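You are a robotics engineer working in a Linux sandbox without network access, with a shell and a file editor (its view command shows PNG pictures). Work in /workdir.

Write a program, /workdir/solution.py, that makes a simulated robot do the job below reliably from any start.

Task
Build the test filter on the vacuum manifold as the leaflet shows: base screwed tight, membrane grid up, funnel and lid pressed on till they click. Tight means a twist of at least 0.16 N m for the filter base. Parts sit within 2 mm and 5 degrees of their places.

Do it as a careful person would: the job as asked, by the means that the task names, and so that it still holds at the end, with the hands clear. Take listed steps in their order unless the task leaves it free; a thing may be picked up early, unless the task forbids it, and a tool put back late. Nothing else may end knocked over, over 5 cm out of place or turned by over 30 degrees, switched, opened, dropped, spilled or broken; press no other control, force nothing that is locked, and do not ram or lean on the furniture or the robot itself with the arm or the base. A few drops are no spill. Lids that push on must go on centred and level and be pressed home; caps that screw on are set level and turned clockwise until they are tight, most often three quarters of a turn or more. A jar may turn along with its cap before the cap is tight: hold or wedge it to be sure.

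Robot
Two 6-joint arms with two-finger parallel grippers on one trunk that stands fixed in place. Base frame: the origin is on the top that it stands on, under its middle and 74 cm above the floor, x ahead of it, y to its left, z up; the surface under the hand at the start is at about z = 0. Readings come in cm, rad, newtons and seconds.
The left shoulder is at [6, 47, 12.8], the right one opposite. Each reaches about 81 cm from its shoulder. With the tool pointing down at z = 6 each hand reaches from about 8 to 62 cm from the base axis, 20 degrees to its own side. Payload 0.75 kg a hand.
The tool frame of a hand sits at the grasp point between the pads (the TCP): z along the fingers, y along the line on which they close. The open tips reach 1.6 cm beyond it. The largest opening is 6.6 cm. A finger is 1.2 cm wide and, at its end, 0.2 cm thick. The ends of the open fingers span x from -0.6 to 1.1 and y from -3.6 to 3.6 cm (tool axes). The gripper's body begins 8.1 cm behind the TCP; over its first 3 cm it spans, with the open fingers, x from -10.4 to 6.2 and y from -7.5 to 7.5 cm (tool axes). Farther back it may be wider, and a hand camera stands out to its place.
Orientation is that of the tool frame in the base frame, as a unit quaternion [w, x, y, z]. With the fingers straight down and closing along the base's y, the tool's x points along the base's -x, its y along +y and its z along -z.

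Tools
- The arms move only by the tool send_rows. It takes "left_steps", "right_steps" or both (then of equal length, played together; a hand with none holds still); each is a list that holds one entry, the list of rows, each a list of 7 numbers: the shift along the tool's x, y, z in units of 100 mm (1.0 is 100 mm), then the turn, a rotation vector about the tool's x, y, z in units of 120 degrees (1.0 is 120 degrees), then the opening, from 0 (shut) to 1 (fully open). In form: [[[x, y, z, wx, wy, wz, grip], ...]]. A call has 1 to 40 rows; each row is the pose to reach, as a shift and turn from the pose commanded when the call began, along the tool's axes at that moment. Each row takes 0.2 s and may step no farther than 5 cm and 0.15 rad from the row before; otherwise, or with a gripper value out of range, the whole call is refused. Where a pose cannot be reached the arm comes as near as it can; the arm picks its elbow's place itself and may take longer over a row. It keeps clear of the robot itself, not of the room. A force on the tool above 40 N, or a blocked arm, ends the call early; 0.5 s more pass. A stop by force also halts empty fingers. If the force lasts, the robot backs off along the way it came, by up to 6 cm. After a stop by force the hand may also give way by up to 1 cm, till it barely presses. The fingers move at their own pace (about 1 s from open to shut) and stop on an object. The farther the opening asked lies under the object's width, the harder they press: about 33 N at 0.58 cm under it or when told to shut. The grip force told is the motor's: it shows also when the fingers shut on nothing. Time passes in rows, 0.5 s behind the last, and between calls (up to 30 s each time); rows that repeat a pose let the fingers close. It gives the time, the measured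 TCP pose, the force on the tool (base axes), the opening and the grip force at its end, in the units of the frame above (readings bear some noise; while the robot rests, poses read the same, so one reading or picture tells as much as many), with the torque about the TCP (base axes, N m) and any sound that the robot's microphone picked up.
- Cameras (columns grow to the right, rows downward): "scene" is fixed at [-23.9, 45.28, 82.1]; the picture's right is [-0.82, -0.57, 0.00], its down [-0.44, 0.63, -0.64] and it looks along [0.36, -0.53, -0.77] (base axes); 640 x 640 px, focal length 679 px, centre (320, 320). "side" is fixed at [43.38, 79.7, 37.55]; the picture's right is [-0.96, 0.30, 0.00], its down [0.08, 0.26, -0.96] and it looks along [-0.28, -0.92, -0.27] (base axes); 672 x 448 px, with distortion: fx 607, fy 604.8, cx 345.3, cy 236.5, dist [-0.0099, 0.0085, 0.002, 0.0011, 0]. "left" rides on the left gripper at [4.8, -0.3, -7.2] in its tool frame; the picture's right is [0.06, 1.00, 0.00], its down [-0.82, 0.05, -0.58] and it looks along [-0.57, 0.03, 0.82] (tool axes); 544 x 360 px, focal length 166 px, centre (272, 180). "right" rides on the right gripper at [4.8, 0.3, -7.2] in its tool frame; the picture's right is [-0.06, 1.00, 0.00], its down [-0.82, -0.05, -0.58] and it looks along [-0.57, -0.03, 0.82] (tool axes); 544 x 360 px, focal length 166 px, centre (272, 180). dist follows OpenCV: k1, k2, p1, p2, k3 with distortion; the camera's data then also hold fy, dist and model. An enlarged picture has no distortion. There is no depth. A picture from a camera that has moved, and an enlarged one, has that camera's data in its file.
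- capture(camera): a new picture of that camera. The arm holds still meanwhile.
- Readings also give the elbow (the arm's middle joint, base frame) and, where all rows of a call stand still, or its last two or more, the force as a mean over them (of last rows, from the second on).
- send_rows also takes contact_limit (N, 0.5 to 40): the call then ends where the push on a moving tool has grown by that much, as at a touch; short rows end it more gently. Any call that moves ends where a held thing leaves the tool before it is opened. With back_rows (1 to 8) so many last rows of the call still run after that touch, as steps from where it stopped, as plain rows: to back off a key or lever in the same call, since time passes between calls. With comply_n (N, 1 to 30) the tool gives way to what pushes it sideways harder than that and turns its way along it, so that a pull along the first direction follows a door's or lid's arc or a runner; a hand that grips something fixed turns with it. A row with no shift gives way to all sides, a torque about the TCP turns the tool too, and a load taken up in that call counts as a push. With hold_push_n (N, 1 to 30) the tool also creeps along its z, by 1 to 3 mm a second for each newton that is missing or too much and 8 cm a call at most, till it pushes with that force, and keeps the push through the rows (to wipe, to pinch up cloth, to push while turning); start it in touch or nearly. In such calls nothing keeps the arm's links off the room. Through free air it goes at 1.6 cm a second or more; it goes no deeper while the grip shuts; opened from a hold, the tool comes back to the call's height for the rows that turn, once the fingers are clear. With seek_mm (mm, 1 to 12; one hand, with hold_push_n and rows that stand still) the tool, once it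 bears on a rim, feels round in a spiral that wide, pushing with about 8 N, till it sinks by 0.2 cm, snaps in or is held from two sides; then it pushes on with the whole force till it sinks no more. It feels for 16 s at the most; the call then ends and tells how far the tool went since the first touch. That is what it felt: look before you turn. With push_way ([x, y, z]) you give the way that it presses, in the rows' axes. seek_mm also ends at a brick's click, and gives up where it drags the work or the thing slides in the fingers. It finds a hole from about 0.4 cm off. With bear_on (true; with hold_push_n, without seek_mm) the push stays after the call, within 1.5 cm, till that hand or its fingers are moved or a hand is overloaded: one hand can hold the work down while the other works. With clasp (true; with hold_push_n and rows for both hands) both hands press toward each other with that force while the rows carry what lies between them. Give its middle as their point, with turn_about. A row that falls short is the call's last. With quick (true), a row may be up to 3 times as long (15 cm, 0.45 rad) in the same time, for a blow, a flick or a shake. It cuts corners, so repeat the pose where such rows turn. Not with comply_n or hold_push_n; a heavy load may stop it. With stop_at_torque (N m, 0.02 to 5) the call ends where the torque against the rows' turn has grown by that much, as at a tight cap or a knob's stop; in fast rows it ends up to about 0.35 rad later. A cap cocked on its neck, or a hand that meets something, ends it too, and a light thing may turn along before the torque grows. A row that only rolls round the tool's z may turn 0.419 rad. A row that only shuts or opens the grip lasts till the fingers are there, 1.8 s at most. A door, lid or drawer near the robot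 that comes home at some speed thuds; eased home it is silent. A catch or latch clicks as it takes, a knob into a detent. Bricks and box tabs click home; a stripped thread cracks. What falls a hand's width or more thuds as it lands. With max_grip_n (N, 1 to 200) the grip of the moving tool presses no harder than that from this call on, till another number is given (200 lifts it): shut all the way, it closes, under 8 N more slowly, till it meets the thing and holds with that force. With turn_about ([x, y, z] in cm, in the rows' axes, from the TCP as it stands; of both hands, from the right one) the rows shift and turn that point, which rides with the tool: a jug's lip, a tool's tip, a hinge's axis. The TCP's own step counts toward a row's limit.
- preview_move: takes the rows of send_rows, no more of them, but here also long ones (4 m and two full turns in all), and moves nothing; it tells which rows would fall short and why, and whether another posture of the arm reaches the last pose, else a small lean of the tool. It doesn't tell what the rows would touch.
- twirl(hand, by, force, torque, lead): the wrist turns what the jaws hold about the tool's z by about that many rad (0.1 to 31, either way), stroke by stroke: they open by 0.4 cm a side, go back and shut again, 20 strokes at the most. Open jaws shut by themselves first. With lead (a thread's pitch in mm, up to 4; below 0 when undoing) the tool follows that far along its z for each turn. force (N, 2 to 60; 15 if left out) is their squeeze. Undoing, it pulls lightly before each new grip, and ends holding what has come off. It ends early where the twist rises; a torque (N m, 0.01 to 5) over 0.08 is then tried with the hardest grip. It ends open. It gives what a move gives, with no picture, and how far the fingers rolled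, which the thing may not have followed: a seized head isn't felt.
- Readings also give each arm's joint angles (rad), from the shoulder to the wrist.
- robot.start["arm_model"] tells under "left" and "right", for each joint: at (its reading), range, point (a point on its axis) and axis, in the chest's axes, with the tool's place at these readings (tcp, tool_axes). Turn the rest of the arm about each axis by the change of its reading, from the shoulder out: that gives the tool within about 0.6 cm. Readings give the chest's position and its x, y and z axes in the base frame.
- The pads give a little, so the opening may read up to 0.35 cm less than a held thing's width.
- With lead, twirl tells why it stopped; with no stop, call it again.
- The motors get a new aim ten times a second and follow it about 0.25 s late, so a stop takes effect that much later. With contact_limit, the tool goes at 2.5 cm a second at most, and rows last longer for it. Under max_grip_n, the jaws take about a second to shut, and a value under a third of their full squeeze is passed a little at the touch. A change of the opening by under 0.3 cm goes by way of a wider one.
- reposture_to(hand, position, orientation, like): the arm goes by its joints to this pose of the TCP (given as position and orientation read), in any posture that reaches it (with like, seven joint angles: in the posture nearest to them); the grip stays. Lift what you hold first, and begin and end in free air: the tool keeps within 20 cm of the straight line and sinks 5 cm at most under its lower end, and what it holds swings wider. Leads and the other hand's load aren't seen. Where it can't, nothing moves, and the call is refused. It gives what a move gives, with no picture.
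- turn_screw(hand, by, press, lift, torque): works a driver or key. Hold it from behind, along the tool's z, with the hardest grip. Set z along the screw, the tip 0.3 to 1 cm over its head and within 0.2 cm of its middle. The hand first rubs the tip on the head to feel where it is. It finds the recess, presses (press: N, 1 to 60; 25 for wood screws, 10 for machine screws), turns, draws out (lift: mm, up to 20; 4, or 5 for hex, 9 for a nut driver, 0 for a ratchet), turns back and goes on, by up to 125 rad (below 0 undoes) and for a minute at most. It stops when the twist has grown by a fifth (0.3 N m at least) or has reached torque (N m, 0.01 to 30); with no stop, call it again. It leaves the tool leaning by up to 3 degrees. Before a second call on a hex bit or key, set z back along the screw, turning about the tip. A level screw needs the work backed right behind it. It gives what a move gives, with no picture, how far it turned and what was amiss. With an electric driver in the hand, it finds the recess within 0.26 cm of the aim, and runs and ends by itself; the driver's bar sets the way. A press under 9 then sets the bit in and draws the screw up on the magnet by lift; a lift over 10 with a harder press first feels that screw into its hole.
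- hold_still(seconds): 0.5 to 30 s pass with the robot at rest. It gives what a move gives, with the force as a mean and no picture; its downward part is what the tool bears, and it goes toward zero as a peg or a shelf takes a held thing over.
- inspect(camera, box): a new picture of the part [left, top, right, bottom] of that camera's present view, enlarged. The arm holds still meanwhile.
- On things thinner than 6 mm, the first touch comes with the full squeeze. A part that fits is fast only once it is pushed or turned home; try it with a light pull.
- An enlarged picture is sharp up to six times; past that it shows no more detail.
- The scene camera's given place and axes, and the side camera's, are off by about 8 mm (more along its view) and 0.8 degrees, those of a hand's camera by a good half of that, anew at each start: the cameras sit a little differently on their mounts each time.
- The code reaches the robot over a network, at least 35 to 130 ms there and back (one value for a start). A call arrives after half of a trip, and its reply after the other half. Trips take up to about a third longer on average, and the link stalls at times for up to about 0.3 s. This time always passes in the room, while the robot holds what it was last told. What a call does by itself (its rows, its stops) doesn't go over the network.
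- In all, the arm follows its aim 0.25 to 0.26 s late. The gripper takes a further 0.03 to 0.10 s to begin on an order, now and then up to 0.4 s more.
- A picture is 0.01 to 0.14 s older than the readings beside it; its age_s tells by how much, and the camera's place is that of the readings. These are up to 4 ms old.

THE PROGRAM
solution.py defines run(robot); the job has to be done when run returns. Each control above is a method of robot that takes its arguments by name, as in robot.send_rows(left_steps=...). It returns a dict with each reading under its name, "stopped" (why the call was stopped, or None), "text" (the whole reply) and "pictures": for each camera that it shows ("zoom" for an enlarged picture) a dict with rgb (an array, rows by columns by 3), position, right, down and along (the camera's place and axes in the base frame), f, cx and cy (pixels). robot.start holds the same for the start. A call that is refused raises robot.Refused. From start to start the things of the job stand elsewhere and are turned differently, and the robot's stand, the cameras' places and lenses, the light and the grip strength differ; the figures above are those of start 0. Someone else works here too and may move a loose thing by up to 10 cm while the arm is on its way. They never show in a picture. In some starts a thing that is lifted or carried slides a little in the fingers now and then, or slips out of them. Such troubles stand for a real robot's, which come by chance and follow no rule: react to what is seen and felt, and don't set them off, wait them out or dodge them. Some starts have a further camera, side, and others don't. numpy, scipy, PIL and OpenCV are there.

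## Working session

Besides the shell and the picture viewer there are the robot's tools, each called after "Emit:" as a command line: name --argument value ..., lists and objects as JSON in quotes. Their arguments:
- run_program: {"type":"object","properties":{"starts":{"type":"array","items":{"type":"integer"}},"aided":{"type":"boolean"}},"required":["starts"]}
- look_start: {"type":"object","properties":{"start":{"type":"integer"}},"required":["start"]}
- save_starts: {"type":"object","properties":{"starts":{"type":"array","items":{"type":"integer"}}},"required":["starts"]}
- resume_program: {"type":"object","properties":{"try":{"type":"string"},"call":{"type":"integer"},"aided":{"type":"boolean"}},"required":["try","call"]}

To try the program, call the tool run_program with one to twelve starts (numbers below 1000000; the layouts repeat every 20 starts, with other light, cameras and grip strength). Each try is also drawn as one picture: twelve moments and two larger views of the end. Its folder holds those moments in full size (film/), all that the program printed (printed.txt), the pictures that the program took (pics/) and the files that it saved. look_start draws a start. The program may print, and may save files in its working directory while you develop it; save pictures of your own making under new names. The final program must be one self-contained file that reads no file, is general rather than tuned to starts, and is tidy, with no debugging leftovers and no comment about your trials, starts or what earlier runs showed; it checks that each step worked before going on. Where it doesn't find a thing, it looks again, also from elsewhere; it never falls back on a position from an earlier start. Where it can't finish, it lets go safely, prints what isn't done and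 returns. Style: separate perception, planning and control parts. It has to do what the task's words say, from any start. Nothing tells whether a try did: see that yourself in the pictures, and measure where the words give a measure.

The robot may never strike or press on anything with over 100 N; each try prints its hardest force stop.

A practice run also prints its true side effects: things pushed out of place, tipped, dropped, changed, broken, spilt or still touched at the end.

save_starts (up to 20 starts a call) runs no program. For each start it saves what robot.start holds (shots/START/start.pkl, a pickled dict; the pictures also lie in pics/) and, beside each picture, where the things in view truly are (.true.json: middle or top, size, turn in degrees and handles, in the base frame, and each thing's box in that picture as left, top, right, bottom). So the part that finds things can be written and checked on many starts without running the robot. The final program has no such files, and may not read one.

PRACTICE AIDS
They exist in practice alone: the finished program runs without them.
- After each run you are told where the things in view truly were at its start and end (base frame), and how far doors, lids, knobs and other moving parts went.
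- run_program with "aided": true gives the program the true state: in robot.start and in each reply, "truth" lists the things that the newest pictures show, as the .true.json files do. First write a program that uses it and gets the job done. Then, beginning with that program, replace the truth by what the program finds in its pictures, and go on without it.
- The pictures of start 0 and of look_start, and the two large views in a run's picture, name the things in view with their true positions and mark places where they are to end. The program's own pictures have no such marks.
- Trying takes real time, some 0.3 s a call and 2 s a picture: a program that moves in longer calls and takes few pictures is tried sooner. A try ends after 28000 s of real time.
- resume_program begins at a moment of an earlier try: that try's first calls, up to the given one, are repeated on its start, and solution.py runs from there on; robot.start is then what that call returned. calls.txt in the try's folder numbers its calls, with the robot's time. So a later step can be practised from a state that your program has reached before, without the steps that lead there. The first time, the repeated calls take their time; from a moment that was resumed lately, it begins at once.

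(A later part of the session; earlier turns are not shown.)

```bash
cd /workdir && cmp solution.py final_v4.py && echo same && ls && wc -l src/* && grep -n "def open_spots" -A32 src/*.py | head -80; grep -n "def robot_blocks" -A25 src/*.py
```

```text
same
__pycache__
build.sh
bundle.py
core.py
dev.py
ed.py
exp1.py
exp12.py
exp13.py
exp14.py
exp15.py
exp16.py
exp17.py
exp2.py
exp3.py
exp4.py
exp5.py
exp6.py
exp7.py
final_v3.py
final_v4.py
hooks.py
hough.py
lg
lib.py
mk.sh
mont.py
pics
runs
shots
solution.py
src
start0
t_axis.py
t_bias.py
t_circ.py
t_coarse.py
t_col.py
t_draw.py
t_err.py
t_eval.py
t_fall.py
t_fing.py
t_lay.py
t_mask.py
t_nip.py
t_parts.py
t_pic.py
t_plate.py
t_plot.py
t_pole.py
t_relay.py
t_rims.py
t_search.py
t_stack.py
t_truth.py
tmp
  100 src/a_base.py
   73 src/b_shapes.py
  183 src/c_view.py
  252 src/d_fit.py
  312 src/e_plan.py
  226 src/f_arm.py
  519 src/g_job.py
 1665 total
src/e_plan.py:302:    def open_spots(self, eye, sight):
src/e_plan.py-303-        """A grid over the bench, and where on it a loose part may lie within sight of an eye."""
src/e_plan.py-304-        spots = grid((-8, -50), (50, 50), 0.35)
src/e_plan.py-305-        blocks = robot_blocks() + [Block(upright(spot), 2.0, 1.0) for spot in self.misses]
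src/e_plan.py-306-        return spots, ((distances(blocks, spots) > 0) & (distances(self.easel, spots + UP * 3) > -1.5)
src/e_plan.py-307-                       & (np.linalg.norm((spots - eye)[..., :2], axis=-1) < sight * eye[2]))
src/e_plan.py-308-
src/e_plan.py-309-    def strike_out(self, part):
src/e_plan.py-310-        self.misses.append(self.poses.pop(part)[:3, 3] * (1, 1, 0))
src/e_plan.py-311-
src/e_plan.py-312-
src/e_plan.py:29:def robot_blocks():
src/e_plan.py-30-    pole = [Block(upright((x, 0, 0)), radius, top)
src/e_plan.py-31-            for x, radius, top in ((0, 4.6, 4.5), (0, 3.3, 9), (-2, 2, 16), (-5, 2, 26), (-8, 2, 60))]
src/e_plan.py-32-    return pole + [Block(upright(foot), 9.0, 2.0) for foot in FEET.values()]
src/e_plan.py-33-
src/e_plan.py-34-
src/e_plan.py-35-def manifold_blocks(pose, built):
src/e_plan.py-36-    return [Block(pose, 0, PLATE[2], PLATE[:2]), Block(pose, 1.7, 5.8, (8.5, 0)),
src/e_plan.py-37-            Block(pose, 3.0 if built else 1.5, stack_top(built))]
src/e_plan.py-38-
src/e_plan.py-39-
src/e_plan.py-40-def part_block(part, pose):
src/e_plan.py-41-    body = apply(pose, part_body(part))
src/e_plan.py-42-    middle = body.mean(0) * (1, 1, 0)
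src/e_plan.py-43-    return Block(upright(middle), np.hypot(*(body - middle)[:, :2].T).max(), body[:, 2].max())
src/e_plan.py-44-
src/e_plan.py-45-
src/e_plan.py-46-def easel_blocks(pose):
src/e_plan.py-47-    """The leaning leaflet as a flight of steps, and the wall behind it."""
src/e_plan.py-48-    depth, width, top = EASEL
src/e_plan.py-49-    steps = [Block(pose @ upright((depth * rise, 0, 0)), 0, top * (rise + 1 / 16), (depth * (1 - rise), width))
src/e_plan.py-50-             for rise in np.arange(8) / 8]
src/e_plan.py-51-    return steps + [Block(pose @ upright((depth + 15, 0, 0)), 0, 100, (10, 60))]
src/e_plan.py-52-
src/e_plan.py-53-
src/e_plan.py-54-def gripper_points(opening):
```

```bash
cd /workdir && cat src/a_base.py src/e_plan.py
```

```text
"""Builds the test filter on the vacuum manifold.

The parts are found in the scene camera, then measured, held and guided with the hand
cameras: the outlines of the known shapes are fitted to enlarged pictures, so that the held
part and its seat are both known in the frame of the fingers, whatever the arm's own errors.

Lengths are in cm and angles in rad. A pose is a 4 x 4 matrix.
"""
import re
from dataclasses import dataclass, replace
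from itertools import product

import cv2
import numpy as np
from scipy.ndimage import gaussian_filter1d, maximum_filter
from scipy.spatial.transform import Rotation

# ======================================================================================
# Geometry
# ======================================================================================

UP = np.array([0.0, 0.0, 1.0])
FINGERS_DOWN = np.diag([-1.0, 1.0, -1.0])


def make_pose(position=(0, 0, 0), rotation=np.eye(3)):
    pose = np.eye(4)
    pose[:3, :3], pose[:3, 3] = rotation, position
    return pose


def inverse(pose):
    return make_pose(-pose[:3, :3].T @ pose[:3, 3], pose[:3, :3].T)


def apply(pose, points):
    return np.asarray(points) @ pose[:3, :3].T + pose[:3, 3]


def turn(vector):
    return Rotation.from_rotvec(vector).as_matrix()


def turn_vector(rotation):
    return Rotation.from_matrix(rotation).as_rotvec()


def turn_between(a, b):
    """The smallest rotation vector that takes the unit vector a to b."""
    normal = np.cross(a, b)
    size = np.linalg.norm(normal)
    return normal * np.arctan2(size, a @ b) / max(size, 1e-12)


def offset(start, end):
    """The shift and the rotation vector from one pose to another."""
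    return np.r_[end[:3, 3] - start[:3, 3], turn_vector(end[:3, :3] @ start[:3, :3].T)]


def upright(position, yaw=0.0):
    return make_pose(position, turn(UP * yaw))


def pointing_down(position, yaw):
    return make_pose(position, turn(UP * yaw) @ FINGERS_DOWN)


def levelled(pose, height):
    """Where a thing stands upright on the bench that seems to lean, as seen by a hand at that height.

    An arm misreads its tilt, so all that it sees is turned about the hand.
    """
    return upright((pose[:3, 3] + pose[:3, 2] * (height - pose[2, 3])) * (1, 1, 0), yaw_of(pose))


def yaw_of(pose):
    """The heading of a thing that stands upright or of a tool that points down."""
    return np.arctan2(-pose[0, 1], pose[1, 1])


def aside(pose, other):
    """How far apart two poses are, seen from above."""
    return np.hypot(*(pose[:2, 3] - other[:2, 3]))


def tilt_of(pose):
    """How far a thing is tipped from upright."""
    return np.arccos(np.clip(pose[2, 2], -1, 1))


def lean(pose):
    """How far the tool leans from pointing down."""
    return np.pi - tilt_of(pose)


def ramp(values, low, high):
    """0 at low, 1 at high, and level beyond both."""
    return np.clip((values - low) / (high - low), 0.0, 1.0)


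# ======================================================================================
# Planning: clear grasps and routes
# ======================================================================================

FEET = {"left": np.array([6.0, 47.0, 0.0]), "right": np.array([6.0, -47.0, 0.0])}    # of the arms
SHOULDER = 12.8                         # its height
REACH = 59.0                            # from the shoulder to the wrist, with a little to spare
WRIST = 20.0                            # how far it is behind the TCP
MAX_LEAN = 1.0                          # of the tool near the bench
RIGHTING = -50                          # the slant, in degrees, of a hold that can stand a lying part up
SLANTS = ((0, 10, -10, 20, -20, -32), (RIGHTING, 90, -90, -140))    # of holds: gentle, and for fallen parts


@dataclass
class Block:
    """An obstacle on the bench: an upright box with rounded corners, or with no sides a cylinder."""
    pose: np.ndarray
    radius: float
    top: float
    half: tuple = (0.0, 0.0)

    def distance(self, points):
        flat = apply(inverse(self.pose), points)[..., :2]
        side = np.linalg.norm(np.maximum(abs(flat) - self.half, 0), axis=-1) - self.radius
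        above = points[..., 2] - self.top
        return np.hypot(np.maximum(side, 0), np.maximum(above, 0)) + np.minimum(np.maximum(side, above), 0)


def robot_blocks():
    pole = [Block(upright((x, 0, 0)), radius, top)
            for x, radius, top in ((0, 4.6, 4.5), (0, 3.3, 9), (-2, 2, 16), (-5, 2, 26), (-8, 2, 60))]
    return pole + [Block(upright(foot), 9.0, 2.0) for foot in FEET.values()]


def manifold_blocks(pose, built):
    return [Block(pose, 0, PLATE[2], PLATE[:2]), Block(pose, 1.7, 5.8, (8.5, 0)),
            Block(pose, 3.0 if built else 1.5, stack_top(built))]


def part_block(part, pose):
    body = apply(pose, part_body(part))
    middle = body.mean(0) * (1, 1, 0)
    return Block(upright(middle), np.hypot(*(body - middle)[:, :2].T).max(), body[:, 2].max())


def easel_blocks(pose):
    """The leaning leaflet as a flight of steps, and the wall behind it."""
    depth, width, top = EASEL
    steps = [Block(pose @ upright((depth * rise, 0, 0)), 0, top * (rise + 1 / 16), (depth * (1 - rise), width))
             for rise in np.arange(8) / 8]
    return steps + [Block(pose @ upright((depth + 15, 0, 0)), 0, 100, (10, 60))]


def gripper_points(opening):
    """Points on the outside of the gripper, in the tool frame."""
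    fingers = [(0.2 + x * (0.6 + 0.2 * back), side * (opening / 2 + 0.2 + 0.3 * back), TIP - back)
               for back in (0, 2, 4, 6, 8) for x in (-1, 1) for side in (-1, 1)]
    rail = [(x, y, z) for x in (-3, 0, 3) for y in np.linspace(-7.5, 7.5, 7) for z in (-8.1, -12)]
    mounts = ((4, -6.5), (6.2, -6.5), (6.2, -11), (-6, -9), (-10.4, -10), (-14, -12), (-14, -17))
    return np.array(fingers + rail + [(x, y, z) for x, z in mounts for y in (-2.5, 0, 2.5)])


def distances(blocks, points):
    return np.min([block.distance(points) for block in blocks], axis=0)


def clearances(blocks, poses, points):
    """For each pose of the tool, how near these points of it come to any block."""
    return distances(blocks, np.array([apply(pose, points) for pose in poses])).min(-1)


def raised(pose, height):
    return make_pose(UP * height) @ pose


def over(goal, pose, gap):
    """The tool's pose at a gap above a goal, for a tool that comes straight down from this pose.

    The arm misreads its tilt, so what stands upright seems to lean: the tool keeps to the place
    where the goal's axis passes its present height.
    """
    height = pose[2, 3] - goal[2, 3]
    return make_pose(UP * gap + height * (goal[:3, 2] / goal[2, 2] - UP) * (lean(goal) < 0.12)) @ goal


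def blend(start, end, share):
    step = share * offset(start, end)
    return make_pose(start[:3, 3] + step[:3], turn(step[3:]) @ start[:3, :3])


def fill_in(poses, stride, swing=0.12):
    """The poses along straight legs through these, at most a stride and a swing apart."""
    path = []
    for start, end in zip(poses, poses[1:]):
        leg = offset(start, end)
        count = int(max(np.linalg.norm(leg[:3]) / stride, np.linalg.norm(leg[3:]) / swing)) + 1
        path += [blend(start, end, (k + 1) / count) for k in range(count)]
    return path


def bearing(hand, position):
    """The heading from the arm's foot to a place."""
    return np.arctan2(*(position - FEET[hand])[1::-1])


def headroom(hand, pose):
    """How much higher the arm can hold the tool than in this pose."""
    wrist = apply(pose, -UP * WRIST) - FEET[hand]
    return np.sqrt(max(REACH ** 2 - wrist[0] ** 2 - wrist[1] ** 2, 0)) + SHOULDER - wrist[2]


def spare_reach(hand, part, places):
    """How much farther from the arm a part could lie, and the fingers still get over it."""
    farthest = np.sqrt(REACH ** 2 - (part.height + 3 + WRIST - SHOULDER) ** 2)
    return farthest - np.linalg.norm((places - FEET[hand])[..., :2], axis=-1)


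def wrist_roll(hand, pose):
    return (yaw_of(pose) - bearing(hand, pose[:3, 3]) + np.pi) % (2 * np.pi) - np.pi


def halfway(hand, start, goal, place):
    """The tool over a place, with its wrist rolled half of the way: the short way round may be barred."""
    return pointing_down(place, bearing(hand, place) + (wrist_roll(hand, start) + wrist_roll(hand, goal)) / 2)


def plain_hold(part, slant=0.0):
    """A hold is the tool's pose in the frame of the part. This one leans about the line of closing."""
    beyond = min(part.height - part.grip[1], 2 * TIP) / 2       # from the middle of the contact to the fingertips
    balance = max(part.grip[1] - 2, 0) * (1 - np.cos(slant))    # a tall part that lies is held nearer to its middle
    contact = pointing_down(UP * (part.grip[1] + beyond + 0.4 * abs(np.sin(slant)) - balance), 0)
    forward = beyond * (1 - abs(slant) / np.pi) - TIP
    return contact @ make_pose(rotation=turn((0, slant, 0))) @ make_pose(UP * forward)


def squared(hold):
    """The same hold on a round part, closing along the part's y axis."""
    return upright((0, 0, 0), -yaw_of(hold)) @ hold


def tool_pose(pose, yaw, hold):
    """The tool's pose, as near to a heading as can be, that has this hold on a round part at that pose."""
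    ahead = np.cross(turn(UP * yaw)[:, 1], pose[:3, 2])
    ahead /= np.linalg.norm(ahead)
    return make_pose(pose[:3, 3], np.column_stack([ahead, np.cross(pose[:3, 2], ahead), pose[:3, 2]])) @ squared(hold)


def reach_down(part, pose, tool):
    """How far the fingertips are below the top of a part."""
    return apply(pose, part_body(part))[:, 2].max() - apply(tool, UP * TIP)[2]


def stance_room(pose, blocks):
    """How much room the open gripper has on its way down to a pose."""
    return clearances(blocks, [raised(pose, height) for height in (0, 4, 8)], gripper_points(OPENING)).min()


def stance_choices(hand, pose, holds, blocks, tried=(), best_roll=0.0):
    """(heading, hold) for the tool on a part at that pose, the best first: clear of all else, upright, untried."""
    ahead, body, choices = bearing(hand, pose[:3, 3]), gripper_points(OPENING)[20:], []
    for roll in np.radians(np.arange(-165, 166, 15)):
        if abs(turn(UP * (ahead + roll))[:, 1] @ pose[:3, 2]) > 0.14:
            continue
        for hold in holds:
            tool = tool_pose(pose, ahead + roll, hold)
            room = stance_room(tool, blocks)
            if room > 0.3 and lean(tool) < MAX_LEAN and apply(tool, body)[:, 2].min() > 1.2:
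                alike = sum(np.linalg.norm(offset(tool, other) * (0.1, 0.1, 0.1, 1, 1, 1)) < 0.4 for other in tried)
                cost = 3 / min(room, 5.0) + 12 * max(lean(hold), lean(tool)) + 0.5 * abs(abs(roll) - best_roll)
                choices.append((cost + 2 * alike, ahead + roll, hold))
    return [choice[1:] for choice in sorted(choices, key=lambda choice: choice[0])]


def can_stand_up(hand, part, pose, blocks):
    """Whether the arm gets such a hold on a lying part that it can then stand it up."""
    stances = stance_choices(hand, pose, [plain_hold(part, np.radians(RIGHTING))], blocks)
    return any(headroom(hand, tool_pose(pose, *stance)) > 3 for stance in stances)


def put_down_choices(hand, spot, part, hold, blocks):
    """Stances that put a carried part on a spot: upright if the tool can lean so far, else on its side.

    It is then laid across the arm, where the wrist can lean toward either end of it.
    """
    if lean(hold) < MAX_LEAN:
        return stance_choices(hand, spot, [hold], blocks)
    laying = min((lying(part, way * np.radians(88)) @ squared(hold) for way in (1, -1)), key=lean)
    stances = stance_choices(hand, spot, [laying], blocks, best_roll=1.4)
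    return sorted(stances, key=lambda s: not can_stand_up(hand, part, tool_pose(spot, *s) @ inverse(hold), blocks))


def room_beside(part, pose, blocks):
    """How much room there is round a part, seen from above."""
    axis = apply(pose, np.linspace(0, part.height, 3)[:, None] * UP)
    return distances(blocks, axis * (1, 1, 0)).min() - part.radius


def rolls(part, pose):
    return part is FUNNEL and abs(pose[2, 2]) < 0.3


def hemmed_in(part, pose, blocks):
    """Whether a part lies so close to something that it is better moved away before it is gripped."""
    return room_beside(part, pose, blocks) < (5 if rolls(part, pose) else 1)


def stroking_tool(heading, yaw, slant):
    """The tool's pose in a frame at its fingertips that has this heading: slanted ahead, and headed about as yaw."""
    return make_pose(rotation=turn((0, slant, 0))) @ pointing_down(UP * TIP, np.pi * (np.cos(heading - yaw) < 0))


def stroke_room(stroke, blocks):
    """How much room the shut gripper has along a path. Its tips are over the part, and so need none."""
    points = gripper_points(0)
    return clearances(blocks, stroke, points[points[:, 2] < -1]).min()


def rolling_strokes(pose, yaw, blocks):
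    """Paths on which the fingertips ride on the lying funnel and roll it, the longest first."""
    across = np.cross(UP, pose[:3, 2])
    ahead = max((across, -across), key=lambda way: room_beside(FUNNEL, make_pose(5 * way) @ pose, blocks))
    heading = np.arctan2(ahead[1], ahead[0])
    middle, tool = upright(apply(pose, UP * FUNNEL.height / 2), heading), stroking_tool(heading, yaw, 0.4)
    return [[middle @ make_pose(FUNNEL.radius * np.array([angle - first + np.sin(angle), 0, np.cos(angle)])) @ tool
             for angle in np.linspace(first, 0.5, 12)] for first in (-0.5, -0.3, -0.1, 0.1)]


def drawing_strokes(part, pose, yaw, blocks):
    """Paths on which the fingertips bear on a flat part and draw it along, the best first."""
    touch, choices = make_pose((part.radius - 1.5, 0, part.height + 0.3)), []
    for heading in np.radians(np.arange(0, 360, 15)):
        track = [upright(pose[:3, 3], heading) @ make_pose((way, 0, 0)) for way in np.linspace(0, 6, 16)]
        room = [room_beside(part, place, blocks) for place in track]
        if min(room) > min(room[0], 0.5) - 0.1 and track[-1][0, 3] > 0:
            stroke = [place @ touch @ stroking_tool(heading, yaw, 0.65) for place in track]
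            merit = min(room[-1], 3) + min(stroke_room(stroke, blocks), 3)
            choices.append((merit - abs(np.sin(heading - yaw)), stroke))
    return [stroke for _, stroke in sorted(choices, key=lambda choice: -choice[0])]


def clearing_strokes(part, pose, yaw, blocks):
    """Paths for the shut fingertips that move a part toward more room; none for a part that would tip over."""
    if rolls(part, pose):
        strokes = rolling_strokes(pose, yaw, blocks)
    else:
        strokes = drawing_strokes(part, pose, yaw, blocks) if part in (DISC, RING) else []
    return [stroke for stroke in strokes if stroke_room(stroke, blocks) > 0.3]


def route_choices(hand, start, goal, blocks, points, lowest):
    """Clear routes, the best first: up, across by way of a corner, and down."""
    def at_height(pose, height):
        return raised(pose, max(min(height - pose[2, 3], headroom(hand, pose)), 0))

    middle = (start[:3, 3] + goal[:3, 3]) / 2
    corners = [middle] + [np.array([x, y, 0]) for x in (13, 20, 27) for y in (start[1, 3], middle[1], goal[1, 3])]
    needed, routes = min(1.5, clearances(blocks, [start, goal], points).min() - 0.3), []
    for height in np.unique(np.maximum([middle[2], 12, 16, 20, 24, 28], max(min(start[2, 3], goal[2, 3]), lowest))):
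        for corner in corners:
            between = at_height(halfway(hand, start, goal, corner * (1, 1, 0)), height)
            route = [start, at_height(start, height), between, at_height(goal, height), goal]
            room = clearances(blocks, fill_in(route, 2.0, 0.25), points)
            if room.min() > needed and between[2, 3] >= min(start[2, 3], goal[2, 3]) - 0.1:
                length = np.linalg.norm(np.diff([pose[:3, 3] for pose in route], axis=0), axis=1).sum()
                routes.append((length + 2 * np.maximum(4 - room, 0).sum(), route[1:]))
    return [route for _, route in sorted(routes, key=lambda entry: entry[0])]


def free_spots(part, hands, blocks):
    """Places on the bench with room around them that all these hands reach, the best first."""
    spots = grid((8, -30), (32, 30), 1.0).reshape(-1, 3)
    spare = np.min([spare_reach(hand, part, spots) for hand in hands], axis=0)
    low, high = (distances(blocks, spots + UP * height) for height in (0, part.grip[1] + 9))
    merit = np.min([low - part.radius, high - 5, spare], axis=0)
    order = np.argsort(0.02 * np.linalg.norm(spots - (18, 0, 0), axis=1) - np.minimum(merit, 10))
    return [spots[i] for i in order if low[i] > part.radius + 1.5 and spare[i] > 0.5]


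class Bench:
    """What is known of the things on the bench."""

    def __init__(self):
        self.site = None                    # where the manifold stands
        self.manifold = None                # its pose, as the building arm reads it
        self.built = []                     # the parts that are in place on it
        self.easel = []
        self.loose = list(PARTS)            # the parts that lie on the bench
        self.poses = {}                     # how they were last seen
        self.misses = []                    # spots where a close look has not found the part that is sought
        self.stops = []                     # spots where it has been put down before
        self.tried = []                     # poses of the tool in which it has not been got hold of

    def blocks(self, without=None):
        stacked = [part for part in PARTS if part not in self.loose and part is not without]
        stack = [] if self.site is None else manifold_blocks(self.site, stacked)
        parts = [part_block(part, pose) for part, pose in self.poses.items() if part is not without]
        return robot_blocks() + stack + self.easel + parts

    def seat(self, part):
        return self.manifold @ make_pose(UP * part.seat)

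    def open_spots(self, eye, sight):
        """A grid over the bench, and where on it a loose part may lie within sight of an eye."""
        spots = grid((-8, -50), (50, 50), 0.35)
        blocks = robot_blocks() + [Block(upright(spot), 2.0, 1.0) for spot in self.misses]
        return spots, ((distances(blocks, spots) > 0) & (distances(self.easel, spots + UP * 3) > -1.5)
                       & (np.linalg.norm((spots - eye)[..., :2], axis=-1) < sight * eye[2]))

    def strike_out(self, part):
        self.misses.append(self.poses.pop(part)[:3, 3] * (1, 1, 0))
```

```bash
cd /workdir && cat src/g_job.py
```

```text
# ======================================================================================
# Control: the job
# ======================================================================================

LOOKOUTS = (((22, 32), 45), ((24, 20), -140), ((20, 12), 100), ((26, 26), -40))    # place and roll (degrees)
TIGHT = 0.22                # N m
SWING = 1.35                # of the wrist to either side, when it turns the base
PUSHES = (4, 7, 10, 13, 16, 20, 25)
PUSHED_IN = (BASE, FUNNEL)  # the other parts sink into their seats by themselves
ATTEMPTS = 9


@dataclass
class Load:
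    arm: Arm
    part: Part
    hold: np.ndarray
    resting: bool = True        # it would stay where it is if the fingers opened

    @property
    def pose(self):
        return self.arm.pose @ inverse(self.hold)


class Job:
    def __init__(self, robot):
        self.link = Link(robot)
        self.arms = {hand: Arm(self.link, hand) for hand in FEET}
        self.scene = Eye(self.link, "scene")
        self.builder = None                 # the arm nearer to the manifold
        self.bench = Bench()
        self.load = None

    # ---- finding things ---------------------------------------------------------------

    def prepare(self):
        """Measures the hand cameras, and finds the manifold, the easel and the parts."""
        for arm in self.arms.values():
            arm.follow([make_pose((-4, 0, 4)) @ arm.pose])
            for share in (0.7, 0.55, 0.85, 1.0):
                arm.follow([pointing_down(arm.home[:3, 3] * (1, share, 1), 0)])
                if arm.calibrate():
                    break
            else:
                raise Trouble(f"the {arm.hand} camera does not show the fingertips")
            arm.follow([arm.home])
        bench, view = self.bench, self.scene.look()
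        rough, easel = search_manifold(view), search_easel([self.scene.first, view])
        bench.easel = easel_blocks(easel)
        self.find_manifold(rough)
        # The hand measures better than the far camera, whose error is taken to be the same all over the bench.
        shift = make_pose((bench.site[:3, 3] - rough[:3, 3]) * (aside(bench.site, rough) < 12))
        self.scene.camera, bench.easel = shift @ self.scene.mount, easel_blocks(shift @ easel)
        self.survey(self.builder)
        for part in PARTS:
            if part not in bench.poses:
                self.locate(part)

    def find_manifold(self, site):
        """Measures the manifold from right above it, with the arm that is to build on it."""
        for _ in range(4):
            self.builder = arm = self.arms["left" if site[1, 3] > 0 else "right"]
            self.clear_away(arm)
            self.travel(arm, pointing_down(site[:3, 3] + (1, 0, 21), 0))
            fit = arm.measure_manifold(search_manifold(arm.look()), [], 0.1, 2.0)
            expected, site = site, levelled(fit.pose, arm.pose[2, 3])
            if fit.support > 0.7 and aside(site, expected) < 3:
                self.bench.site, self.bench.manifold = site, fit.pose
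                return
        raise Trouble("the manifold was not found")

    def survey(self, eye, sought=None):
        """Notes the loose parts that a camera shows; tells whether the one sought is among them."""
        bench, view, seen = self.bench, eye.look(), []
        spots, free = bench.open_spots(view.camera[:3, 3], eye.sight)
        for part in bench.loose:
            floor, count = (0.05, 6) if part is sought else (0.2, 1)
            for spot in search_part(view, part, spots, free, floor)[:count]:
                pose = eye.identify(part, spot, part is sought)
                if pose is not None:
                    bench.poses[part] = pose
                    seen.append(part)
                    break
        return sought in seen

    def locate(self, part):
        """Looks for a loose part from above; if its place is still not known, with each hand."""
        bench = self.bench
        self.survey(self.scene, part)
        if part not in bench.poses:
            self.clear_away()
            self.survey(self.scene, part)
        for (x, y), roll in LOOKOUTS:
            for hand, side in (("left", 1), ("right", -1)):
                if part not in bench.poses:
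                    arm, place = self.arms[hand], np.array([x, side * y, 22.0])
                    self.clear_away(arm)
                    self.travel(arm, pointing_down(place, bearing(hand, place) - side * np.radians(roll)))
                    self.survey(arm, part)
        return part in bench.poses

    def measure_seat(self, part, search=0.6):
        """Measures the seat anew. A plate that is half hidden by the load tells little of its tilt."""
        tilt = 0.01 * search if self.load else 0.04
        fit = self.builder.measure_manifold(self.bench.manifold, self.bench.built, tilt, search, self.load)
        if fit.support < 0.6:
            raise Trouble("the manifold is not seen clearly")
        self.bench.manifold = fit.pose
        return self.bench.seat(part)

    def measure_hold(self):
        """Measures how the carried part lies in the fingers now."""
        load = self.load
        fit = load.arm.measure_part(load.part, load.pose, 0.3, 0.03, 0.6)
        if fit.support < 0.4 or load.arm.width < load.part.grip[0] - 0.8:
            raise Trouble("it is not in the fingers as it was")
        load.hold = inverse(fit.pose) @ load.arm.pose
        return load.hold

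    def find_on_stack(self, part):
        """The part's pose, if it lies on or about its seat."""
        arm = self.builder
        lookout = tool_pose(self.bench.seat(part), 0, raised(plain_hold(part), part.height - part.grip[1] + 2))
        if aside(arm.pose, lookout) > 1.5:
            self.clear_away(arm)
            self.travel(arm, lookout)
        elif abs(yaw_of(arm.pose)) > 0.1:
            arm.follow([halfway(arm.hand, arm.pose, lookout, lookout[:3, 3]), lookout])
        seat = self.measure_seat(part, 1.2)
        for search in (1.2, 3.0):
            fit = arm.measure_part(part, seat, 0.7, 0.1, search)
            if fit.support > 0.5:
                return fit.pose
        return None

    # ---- moving about -----------------------------------------------------------------

    def find_route(self, arm, goal, onward=(), tries=8):
        points, lowest = gripper_points(arm.width), FUNNEL.height + TIP + 2
        blocks = self.bench.blocks(self.load and self.load.part)
        if self.load and self.load.arm is arm:
            points = np.vstack([points, apply(inverse(self.load.hold), part_body(self.load.part)[::3])])
            if all(part in self.bench.poses for part in self.bench.loose):
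                lowest = points[:, 2].max() + 3
        for route in route_choices(arm.hand, arm.pose, goal, blocks, points, lowest)[:tries]:
            objection = arm.preview(route + list(onward))
            if not objection:
                return route
            if onward and "no clear posture" in objection:
                break
        return None

    def travel(self, arm, goal):
        route = self.find_route(arm, goal, tries=20)
        if route is None:
            raise Trouble(f"the {arm.hand} arm has no clear route")
        arm.follow(route, 2.0 if self.load else 3.5)

    def clear_away(self, keep=None):
        for arm in self.arms.values():
            if arm is not keep and np.linalg.norm(offset(arm.pose, arm.home)[:3]) > 4:
                self.travel(arm, arm.home)

    def go_over(self, arm, part, pose, stances):
        """Brings the tool over a pose of a part, ready for the first of these stances that it can take; gives that."""
        self.clear_away(arm)
        for stance in stances:
            down = tool_pose(pose, *stance)
            clear = 1 if self.load else reach_down(part, pose, down) + 1
            height = min(clear + (2 if self.load else 5), headroom(arm.hand, down) + 1)
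            route = height > clear and self.find_route(arm, raised(down, height), [down, raised(down, -1.5)])
            if route:
                arm.follow(route, 2.0 if self.load else 3.5)
                return stance
        return None

    # ---- picking up and putting down --------------------------------------------------

    def grasp(self, arm, part, pose, yaw, hold):
        """Comes down round a part that is in view, and grips it."""
        def aim():
            nonlocal pose
            pose = arm.track(part, pose)
            return tool_pose(pose, yaw, hold)

        goal = tool_pose(pose, yaw, hold)
        clear = reach_down(part, pose, goal)
        if arm.pose[2, 3] - goal[2, 3] > clear + 3:
            arm.follow([over(goal, arm.pose, clear + 2)], 0.7)
        arm.guide(aim, (clear + 0.7, clear - 1.3, 0.0) if clear > 2 else (clear + 0.7, 0.0), 0.08)
        arm.grip(0)
        if abs(arm.width - part.grip[0] + 0.15) > 0.4:
            raise Trouble("the fingers have missed it")
        self.load = Load(arm, part, inverse(pose) @ arm.pose)

    def approach(self, part):
        """Brings an arm over a loose part, the building arm if it can; gives the arm and its stance."""
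        bench, arms = self.bench, sorted(self.arms.values(), key=lambda arm: arm is not self.builder)
        for slants, arm in product(SLANTS, arms):
            holds = [plain_hold(part, np.radians(slant)) for slant in slants]
            for _ in range(4):
                before = bench.poses[part]
                if spare_reach(arm.hand, part, before[:3, 3]) < 0:
                    break
                arm.grip(part.grip[0] + 2.4)
                stances = stance_choices(arm.hand, before, holds, bench.blocks(part), bench.tried)
                stance = self.go_over(arm, part, before, [s for s in stances if arm.looks_down(tool_pose(before, *s))])
                if stance is None:
                    break
                bench.tried.append(tool_pose(before, *stance))
                if not self.survey(arm, part):
                    bench.strike_out(part)
                    raise Trouble("it is not where it was seen")
                down = tool_pose(bench.poses[part], *stance)
                if (aside(before, bench.poses[part]) < 2.5 and stance_room(down, bench.blocks(part)) > 0.3
                        and not arm.preview([down, raised(down, -1.5)])):
                    return arm, stance
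        return None

    def move_clear(self, part):
        """Rolls or draws a part away from what hems it in; tells whether an arm has got at it."""
        bench, before, blocks = self.bench, self.bench.poses[part], self.bench.blocks(part)
        arm = self.arms["left" if before[1, 3] > 0 else "right"]
        strokes = clearing_strokes(part, before, bearing(arm.hand, before[:3, 3]), blocks)
        if strokes:
            self.clear_away(arm)
        route = next(filter(None, (self.find_route(arm, raised(stroke[-1], 5), tries=3) for stroke in strokes)), None)
        if route is None:
            return False
        arm.follow(route)
        for count in range(3):
            arm.grip(OPENING)
            in_place = self.survey(arm, part) and aside(before, bench.poses[part]) < 4.5
            strokes = clearing_strokes(part, bench.poses[part], yaw_of(arm.pose), blocks) if in_place else []
            stroke = next((s for s in strokes if not arm.preview([raised(s[0], 3), raised(s[0], -0.5)])), None)
            if stroke is None:
                return count > 0
            arm.grip(0)
            arm.follow([raised(stroke[0], 3)], 1.0)
            arm.settle(raised(stroke[0], 0.2), 0.15, 0.2)
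            arm.push(2, stroke[:1] * 4 + stroke)
            arm.follow([raised(arm.pose, 5)], 1.0)
        return True

    def pick_up(self, part):
        bench = self.bench
        if not self.locate(part):
            bench.misses = []
            bench.loose.remove(part)
            raise Trouble("it was not found on the bench")
        if bench.tried and hemmed_in(part, bench.poses[part], bench.blocks(part)):
            self.move_clear(part)
        found = self.approach(part) or self.move_clear(part) and self.approach(part)
        if not found:
            bench.tried = []
            bench.strike_out(part)
            raise Trouble("neither arm gets at it")
        arm, stance = found
        self.grasp(arm, part, bench.poses[part], *stance)
        bench.loose.remove(part)
        del bench.poses[part]
        bench.misses, bench.tried = [], []
        self.lift(2)
        self.measure_hold()

    def lift(self, height):
        self.load.resting = False
        self.load.arm.settle(raised(self.load.arm.pose, height), 0.3, 0.5, 0.8)

    def release(self):
        """Opens the fingers and draws them straight up, clear of the part."""
        load, arm, self.load = self.load, self.load.arm, None
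        clear = arm.pose[2, 3] + reach_down(load.part, load.pose, arm.pose) + 1.5
        arm.grip(load.part.grip[0] + 2.4)       # a hand that has been pressing sinks as it opens
        arm.settle(raised(arm.pose, clear - arm.pose[2, 3]), 0.2, 0.6)

    def put_down(self):
        """Stands the carried part on a free spot that the building arm reaches."""
        arm, part, bench = self.load.arm, self.load.part, self.bench
        spots = free_spots(part, {arm.hand, self.builder.hand}, bench.blocks(part))
        spots.sort(key=lambda spot: sum(np.linalg.norm(spot - stop) < 2.5 for stop in bench.stops))
        for spot in spots[:40:4]:
            stances = put_down_choices(arm.hand, upright(spot), part, self.load.hold, bench.blocks(part))
            stance = self.go_over(arm, part, upright(spot), stances)
            if stance:
                break
        else:
            raise Trouble("there is no room to put it down")
        down = tool_pose(upright(spot), *stance)
        bench.stops.append(spot)
        arm.settle(raised(down, 1.2), 0.3, 0.3, 0.8)
        arm.settle(raised(down, -1.5), 0.3, 0.1, 0.3, 1.1)
        if arm.pose[2, 3] - down[2, 3] > 1.5:
            self.lift(2)
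            raise Trouble("something is in the way")
        arm.ease_off()
        bench.loose.append(part)
        bench.poses[part] = self.load.pose
        self.release()

    def let_go(self):
        if self.load and self.load.resting:
            self.release()
        elif self.load:
            self.put_down()

    # ---- building ---------------------------------------------------------------------

    def take(self, part):
        """Gets a good hold on the part with the building arm, wherever it is."""
        for _ in range(4):
            if not self.load and part not in self.bench.loose:
                pose = self.find_on_stack(part)
                if pose is not None:
                    return self.grasp(self.builder, part, pose, 0, plain_hold(part))
                self.bench.loose.append(part)
            if not self.load:
                self.pick_up(part)
            if self.load.arm is self.builder and lean(self.load.hold) < 0.07:
                return
            self.let_go()
        raise Trouble("the building arm gets no level hold on it")

    def misfit(self):
        """The carried part's pose, as seen from its seat."""
        self.measure_hold()
        return inverse(self.measure_seat(self.load.part)) @ self.load.pose

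    def has_entered(self):
        misfit = self.misfit()
        return np.hypot(*misfit[:2, 3]) < 0.7 and misfit[2, 3] < self.load.part.entry - 0.55

    def set_on(self):
        """Lowers the carried part, centred and level, into its seat."""
        load, arm, part = self.load, self.load.arm, self.load.part

        def aim():
            # Low over the base, the disc's mirroring side cannot be told from the recess.
            if part is not DISC or load.pose[2, 3] > self.bench.seat(part)[2, 3] + 1.0:
                self.measure_hold()
            return tool_pose(self.measure_seat(part) @ make_pose(UP * part.entry), 0, load.hold)

        if aside(load.pose, self.bench.seat(part)) > 1.5:
            self.lift(0)
            self.clear_away(arm)
            self.travel(arm, tool_pose(self.bench.seat(part) @ make_pose(UP * (part.entry + 3)), 0, load.hold))
            self.measure_seat(part, 2.0)
        elif part in PUSHED_IN and self.has_entered():
            return
        else:
            self.lift(1.5)
        goal = arm.guide(aim, (1.0, 0.25), 0.05)
        arm.settle(raised(goal, -part.lead), 0.13 if part in PUSHED_IN else 0.08, 0.12, 0.2, 0.9)
        if part in PUSHED_IN:
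            arm.push(3)
            if not self.has_entered():
                arm.push(4, seek_mm=3)
                if not self.has_entered():
                    raise Trouble("it has not entered its seat")
        elif aside(arm.pose, aim()) > 0.25:
            raise Trouble("it has strayed from its seat")
        load.resting = True

    def regrip(self, yaw):
        """Takes a new grip on the base at this heading. The open fingers pass round it with little to spare."""
        load, arm = self.load, self.builder
        arm.grip(OPENING)
        for _ in range(5):
            pose = make_pose(arm.track(BASE, load.pose)[:3, 3], self.bench.manifold[:3, :3])
            arm.settle(tool_pose(pose, yaw_of(arm.pose), plain_hold(BASE)), 0.12, 0.3)
            load.hold = inverse(pose) @ arm.pose
            if abs(yaw_of(arm.pose) - yaw) < 0.25:
                break
            arm.roll(yaw_of(arm.pose) - yaw, 0.2, stop_at_torque=TIGHT)
        arm.grip(0)
        if arm.width < BASE.grip[0] - 0.8:
            raise Trouble("it is not in the fingers as it was")

    def stroke(self, way):
        """Turns the base clockwise (1) or back (-1) with a new grip; tells how far it has gone."""
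        arm = self.builder
        self.regrip(way * SWING)
        start = yaw_of(arm.pose)
        arm.roll(2 * way * SWING, 0.07, stop_at_torque=TIGHT if way > 0 else 3 * TIGHT)
        return abs(yaw_of(arm.pose) - start)

    def screw_tight(self):
        """Screws the base down till a new stroke is stopped at once; takes it off again if it has jammed."""
        self.builder.roll(SWING, 0.07, stop_at_torque=TIGHT)
        for strokes in range(1, 17):
            if self.stroke(1) < 0.4:
                break
        else:
            self.regrip(0)
            raise Trouble("it does not get tight")
        self.regrip(0)
        if self.misfit()[2, 3] > 0.35:
            for _ in range(strokes):
                self.stroke(-1)
            self.regrip(0)
            self.lift(1.5)
            raise Trouble("it has jammed on its thread")

    def press_funnel(self, snaps):
        """Presses the gripped funnel harder and harder, till so many snap fits are fast."""
        for force in PUSHES:
            if self.link.snaps < snaps:
                self.builder.push(force)
        # A click that comes while a picture is taken is not heard.
        if self.link.snaps < snaps and self.misfit()[2, 3] < 0.11:
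            self.link.snaps = snaps

    def press_lid(self):
        """Presses on the lid's knob with the shut fingers, till it clicks."""
        arm, pose, clicks = self.builder, self.check_place(LID, 0.45), self.link.clicks
        arm.grip(0)
        arm.settle(tool_pose(pose, 0, pointing_down((0.1, 0, LID.height + TIP + 0.8), 0)), 0.1, 0.25)
        swung = 0.0
        while self.link.clicks == clicks and arm.force[2] < 25 and swung < 0.2:
            arm.swing(0.014)
            swung += 0.014
        arm.swing(-swung - 0.08)
        arm.grip(OPENING)

    def refasten_funnel(self):
        """Grips the funnel under the lid and presses it home again."""
        arm, pose = self.builder, self.check_place(LID, 0.45)
        yaw, snaps = bearing(arm.hand, pose[:3, 3]), self.link.snaps
        arm.grip(OPENING)
        arm.follow([pointing_down(arm.pose[:3, 3], yaw)])
        self.grasp(arm, CAPPED, arm.measure_part(LID, pose, 0.7, 0.1, 1.2).pose, yaw, plain_hold(CAPPED))
        self.press_funnel(snaps + 1)
        self.release()

    def close_lid(self, lid):
        """Presses the lid on. That may tear the funnel loose, which is heard as a pop."""
        self.let_go()
        for press, snaps in ((self.refasten_funnel, 1), (self.press_lid, 2), (self.refasten_funnel, 2)):
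            if self.link.snaps < snaps:
                press()
        self.check_place(lid)
        if self.link.snaps < 2:
            raise Trouble("it has not clicked")

    def check_place(self, part, proud=0.2):
        """Looks that the part sits centred and level, and at most so far proud of its seat; gives its pose."""
        pose = self.find_on_stack(part)
        if pose is None:
            raise Trouble("it is not on its seat")
        misfit = inverse(self.bench.seat(part)) @ pose
        if np.hypot(*misfit[:2, 3]) > 0.22 or not -0.3 < misfit[2, 3] < proud or tilt_of(misfit) > 0.085:
            raise Trouble("it does not sit right")
        return pose

    def install(self, part):
        self.take(part)
        self.set_on()
        if part is BASE:
            self.screw_tight()
        elif part is FUNNEL:
            self.press_funnel(1)
        self.release()
        self.check_place(part, 0.45 if part is LID else 0.2)
        if part is FUNNEL and self.link.snaps < 1:
            raise Trouble("it has not clicked")

    def recover(self, part):
        """After a step has failed: notes a lost part, and draws empty fingers back from the bench."""
        if self.load:
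            arm = self.load.arm
            arm.grip(0)
            if arm.width > part.grip[0] - 0.8:
                return
            self.load = None
            if aside(arm.pose, self.bench.manifold) > 6:
                self.bench.loose.append(part)
        for arm in self.arms.values():
            if arm.opening < 0.5 or arm.pose[2, 3] < 12:
                arm.grip(OPENING)
                arm.settle(raised(arm.pose, 3), 0.3, 0.6)
                arm.follow([raised(arm.pose, 3)])
                self.survey(arm, part)

    def persist(self, step, part):
        """Tries a step till it has worked; every third time it begins with empty hands."""
        for attempt in range(ATTEMPTS):
            try:
                if attempt % 3 == 0:
                    self.let_go()
                return step(part)
            except Trouble as trouble:
                print(f"{part.name}: {trouble}")
                self.recover(part)
        raise Trouble(f"the {part.name} could not be fitted")

    def build(self):
        self.prepare()
        for part in PARTS:
            self.persist(self.install, part)
            if part is LID:
                self.persist(self.close_lid, part)
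            self.bench.built.append(part)
            self.bench.stops = []

    def finish(self):
        """Lets go of what is carried, and parks both arms."""
        self.let_go()
        self.clear_away()


def run(robot):
    job = Job(robot)
    for stage in (job.build, job.finish):
        try:
            stage()
        except Trouble as trouble:
            print(f"Stopped: {trouble}.")
    missing = [part.name for part in PARTS if part not in job.bench.built]
    print(f"Not done: {', '.join(missing)}." if missing else "The filter is built.")
```

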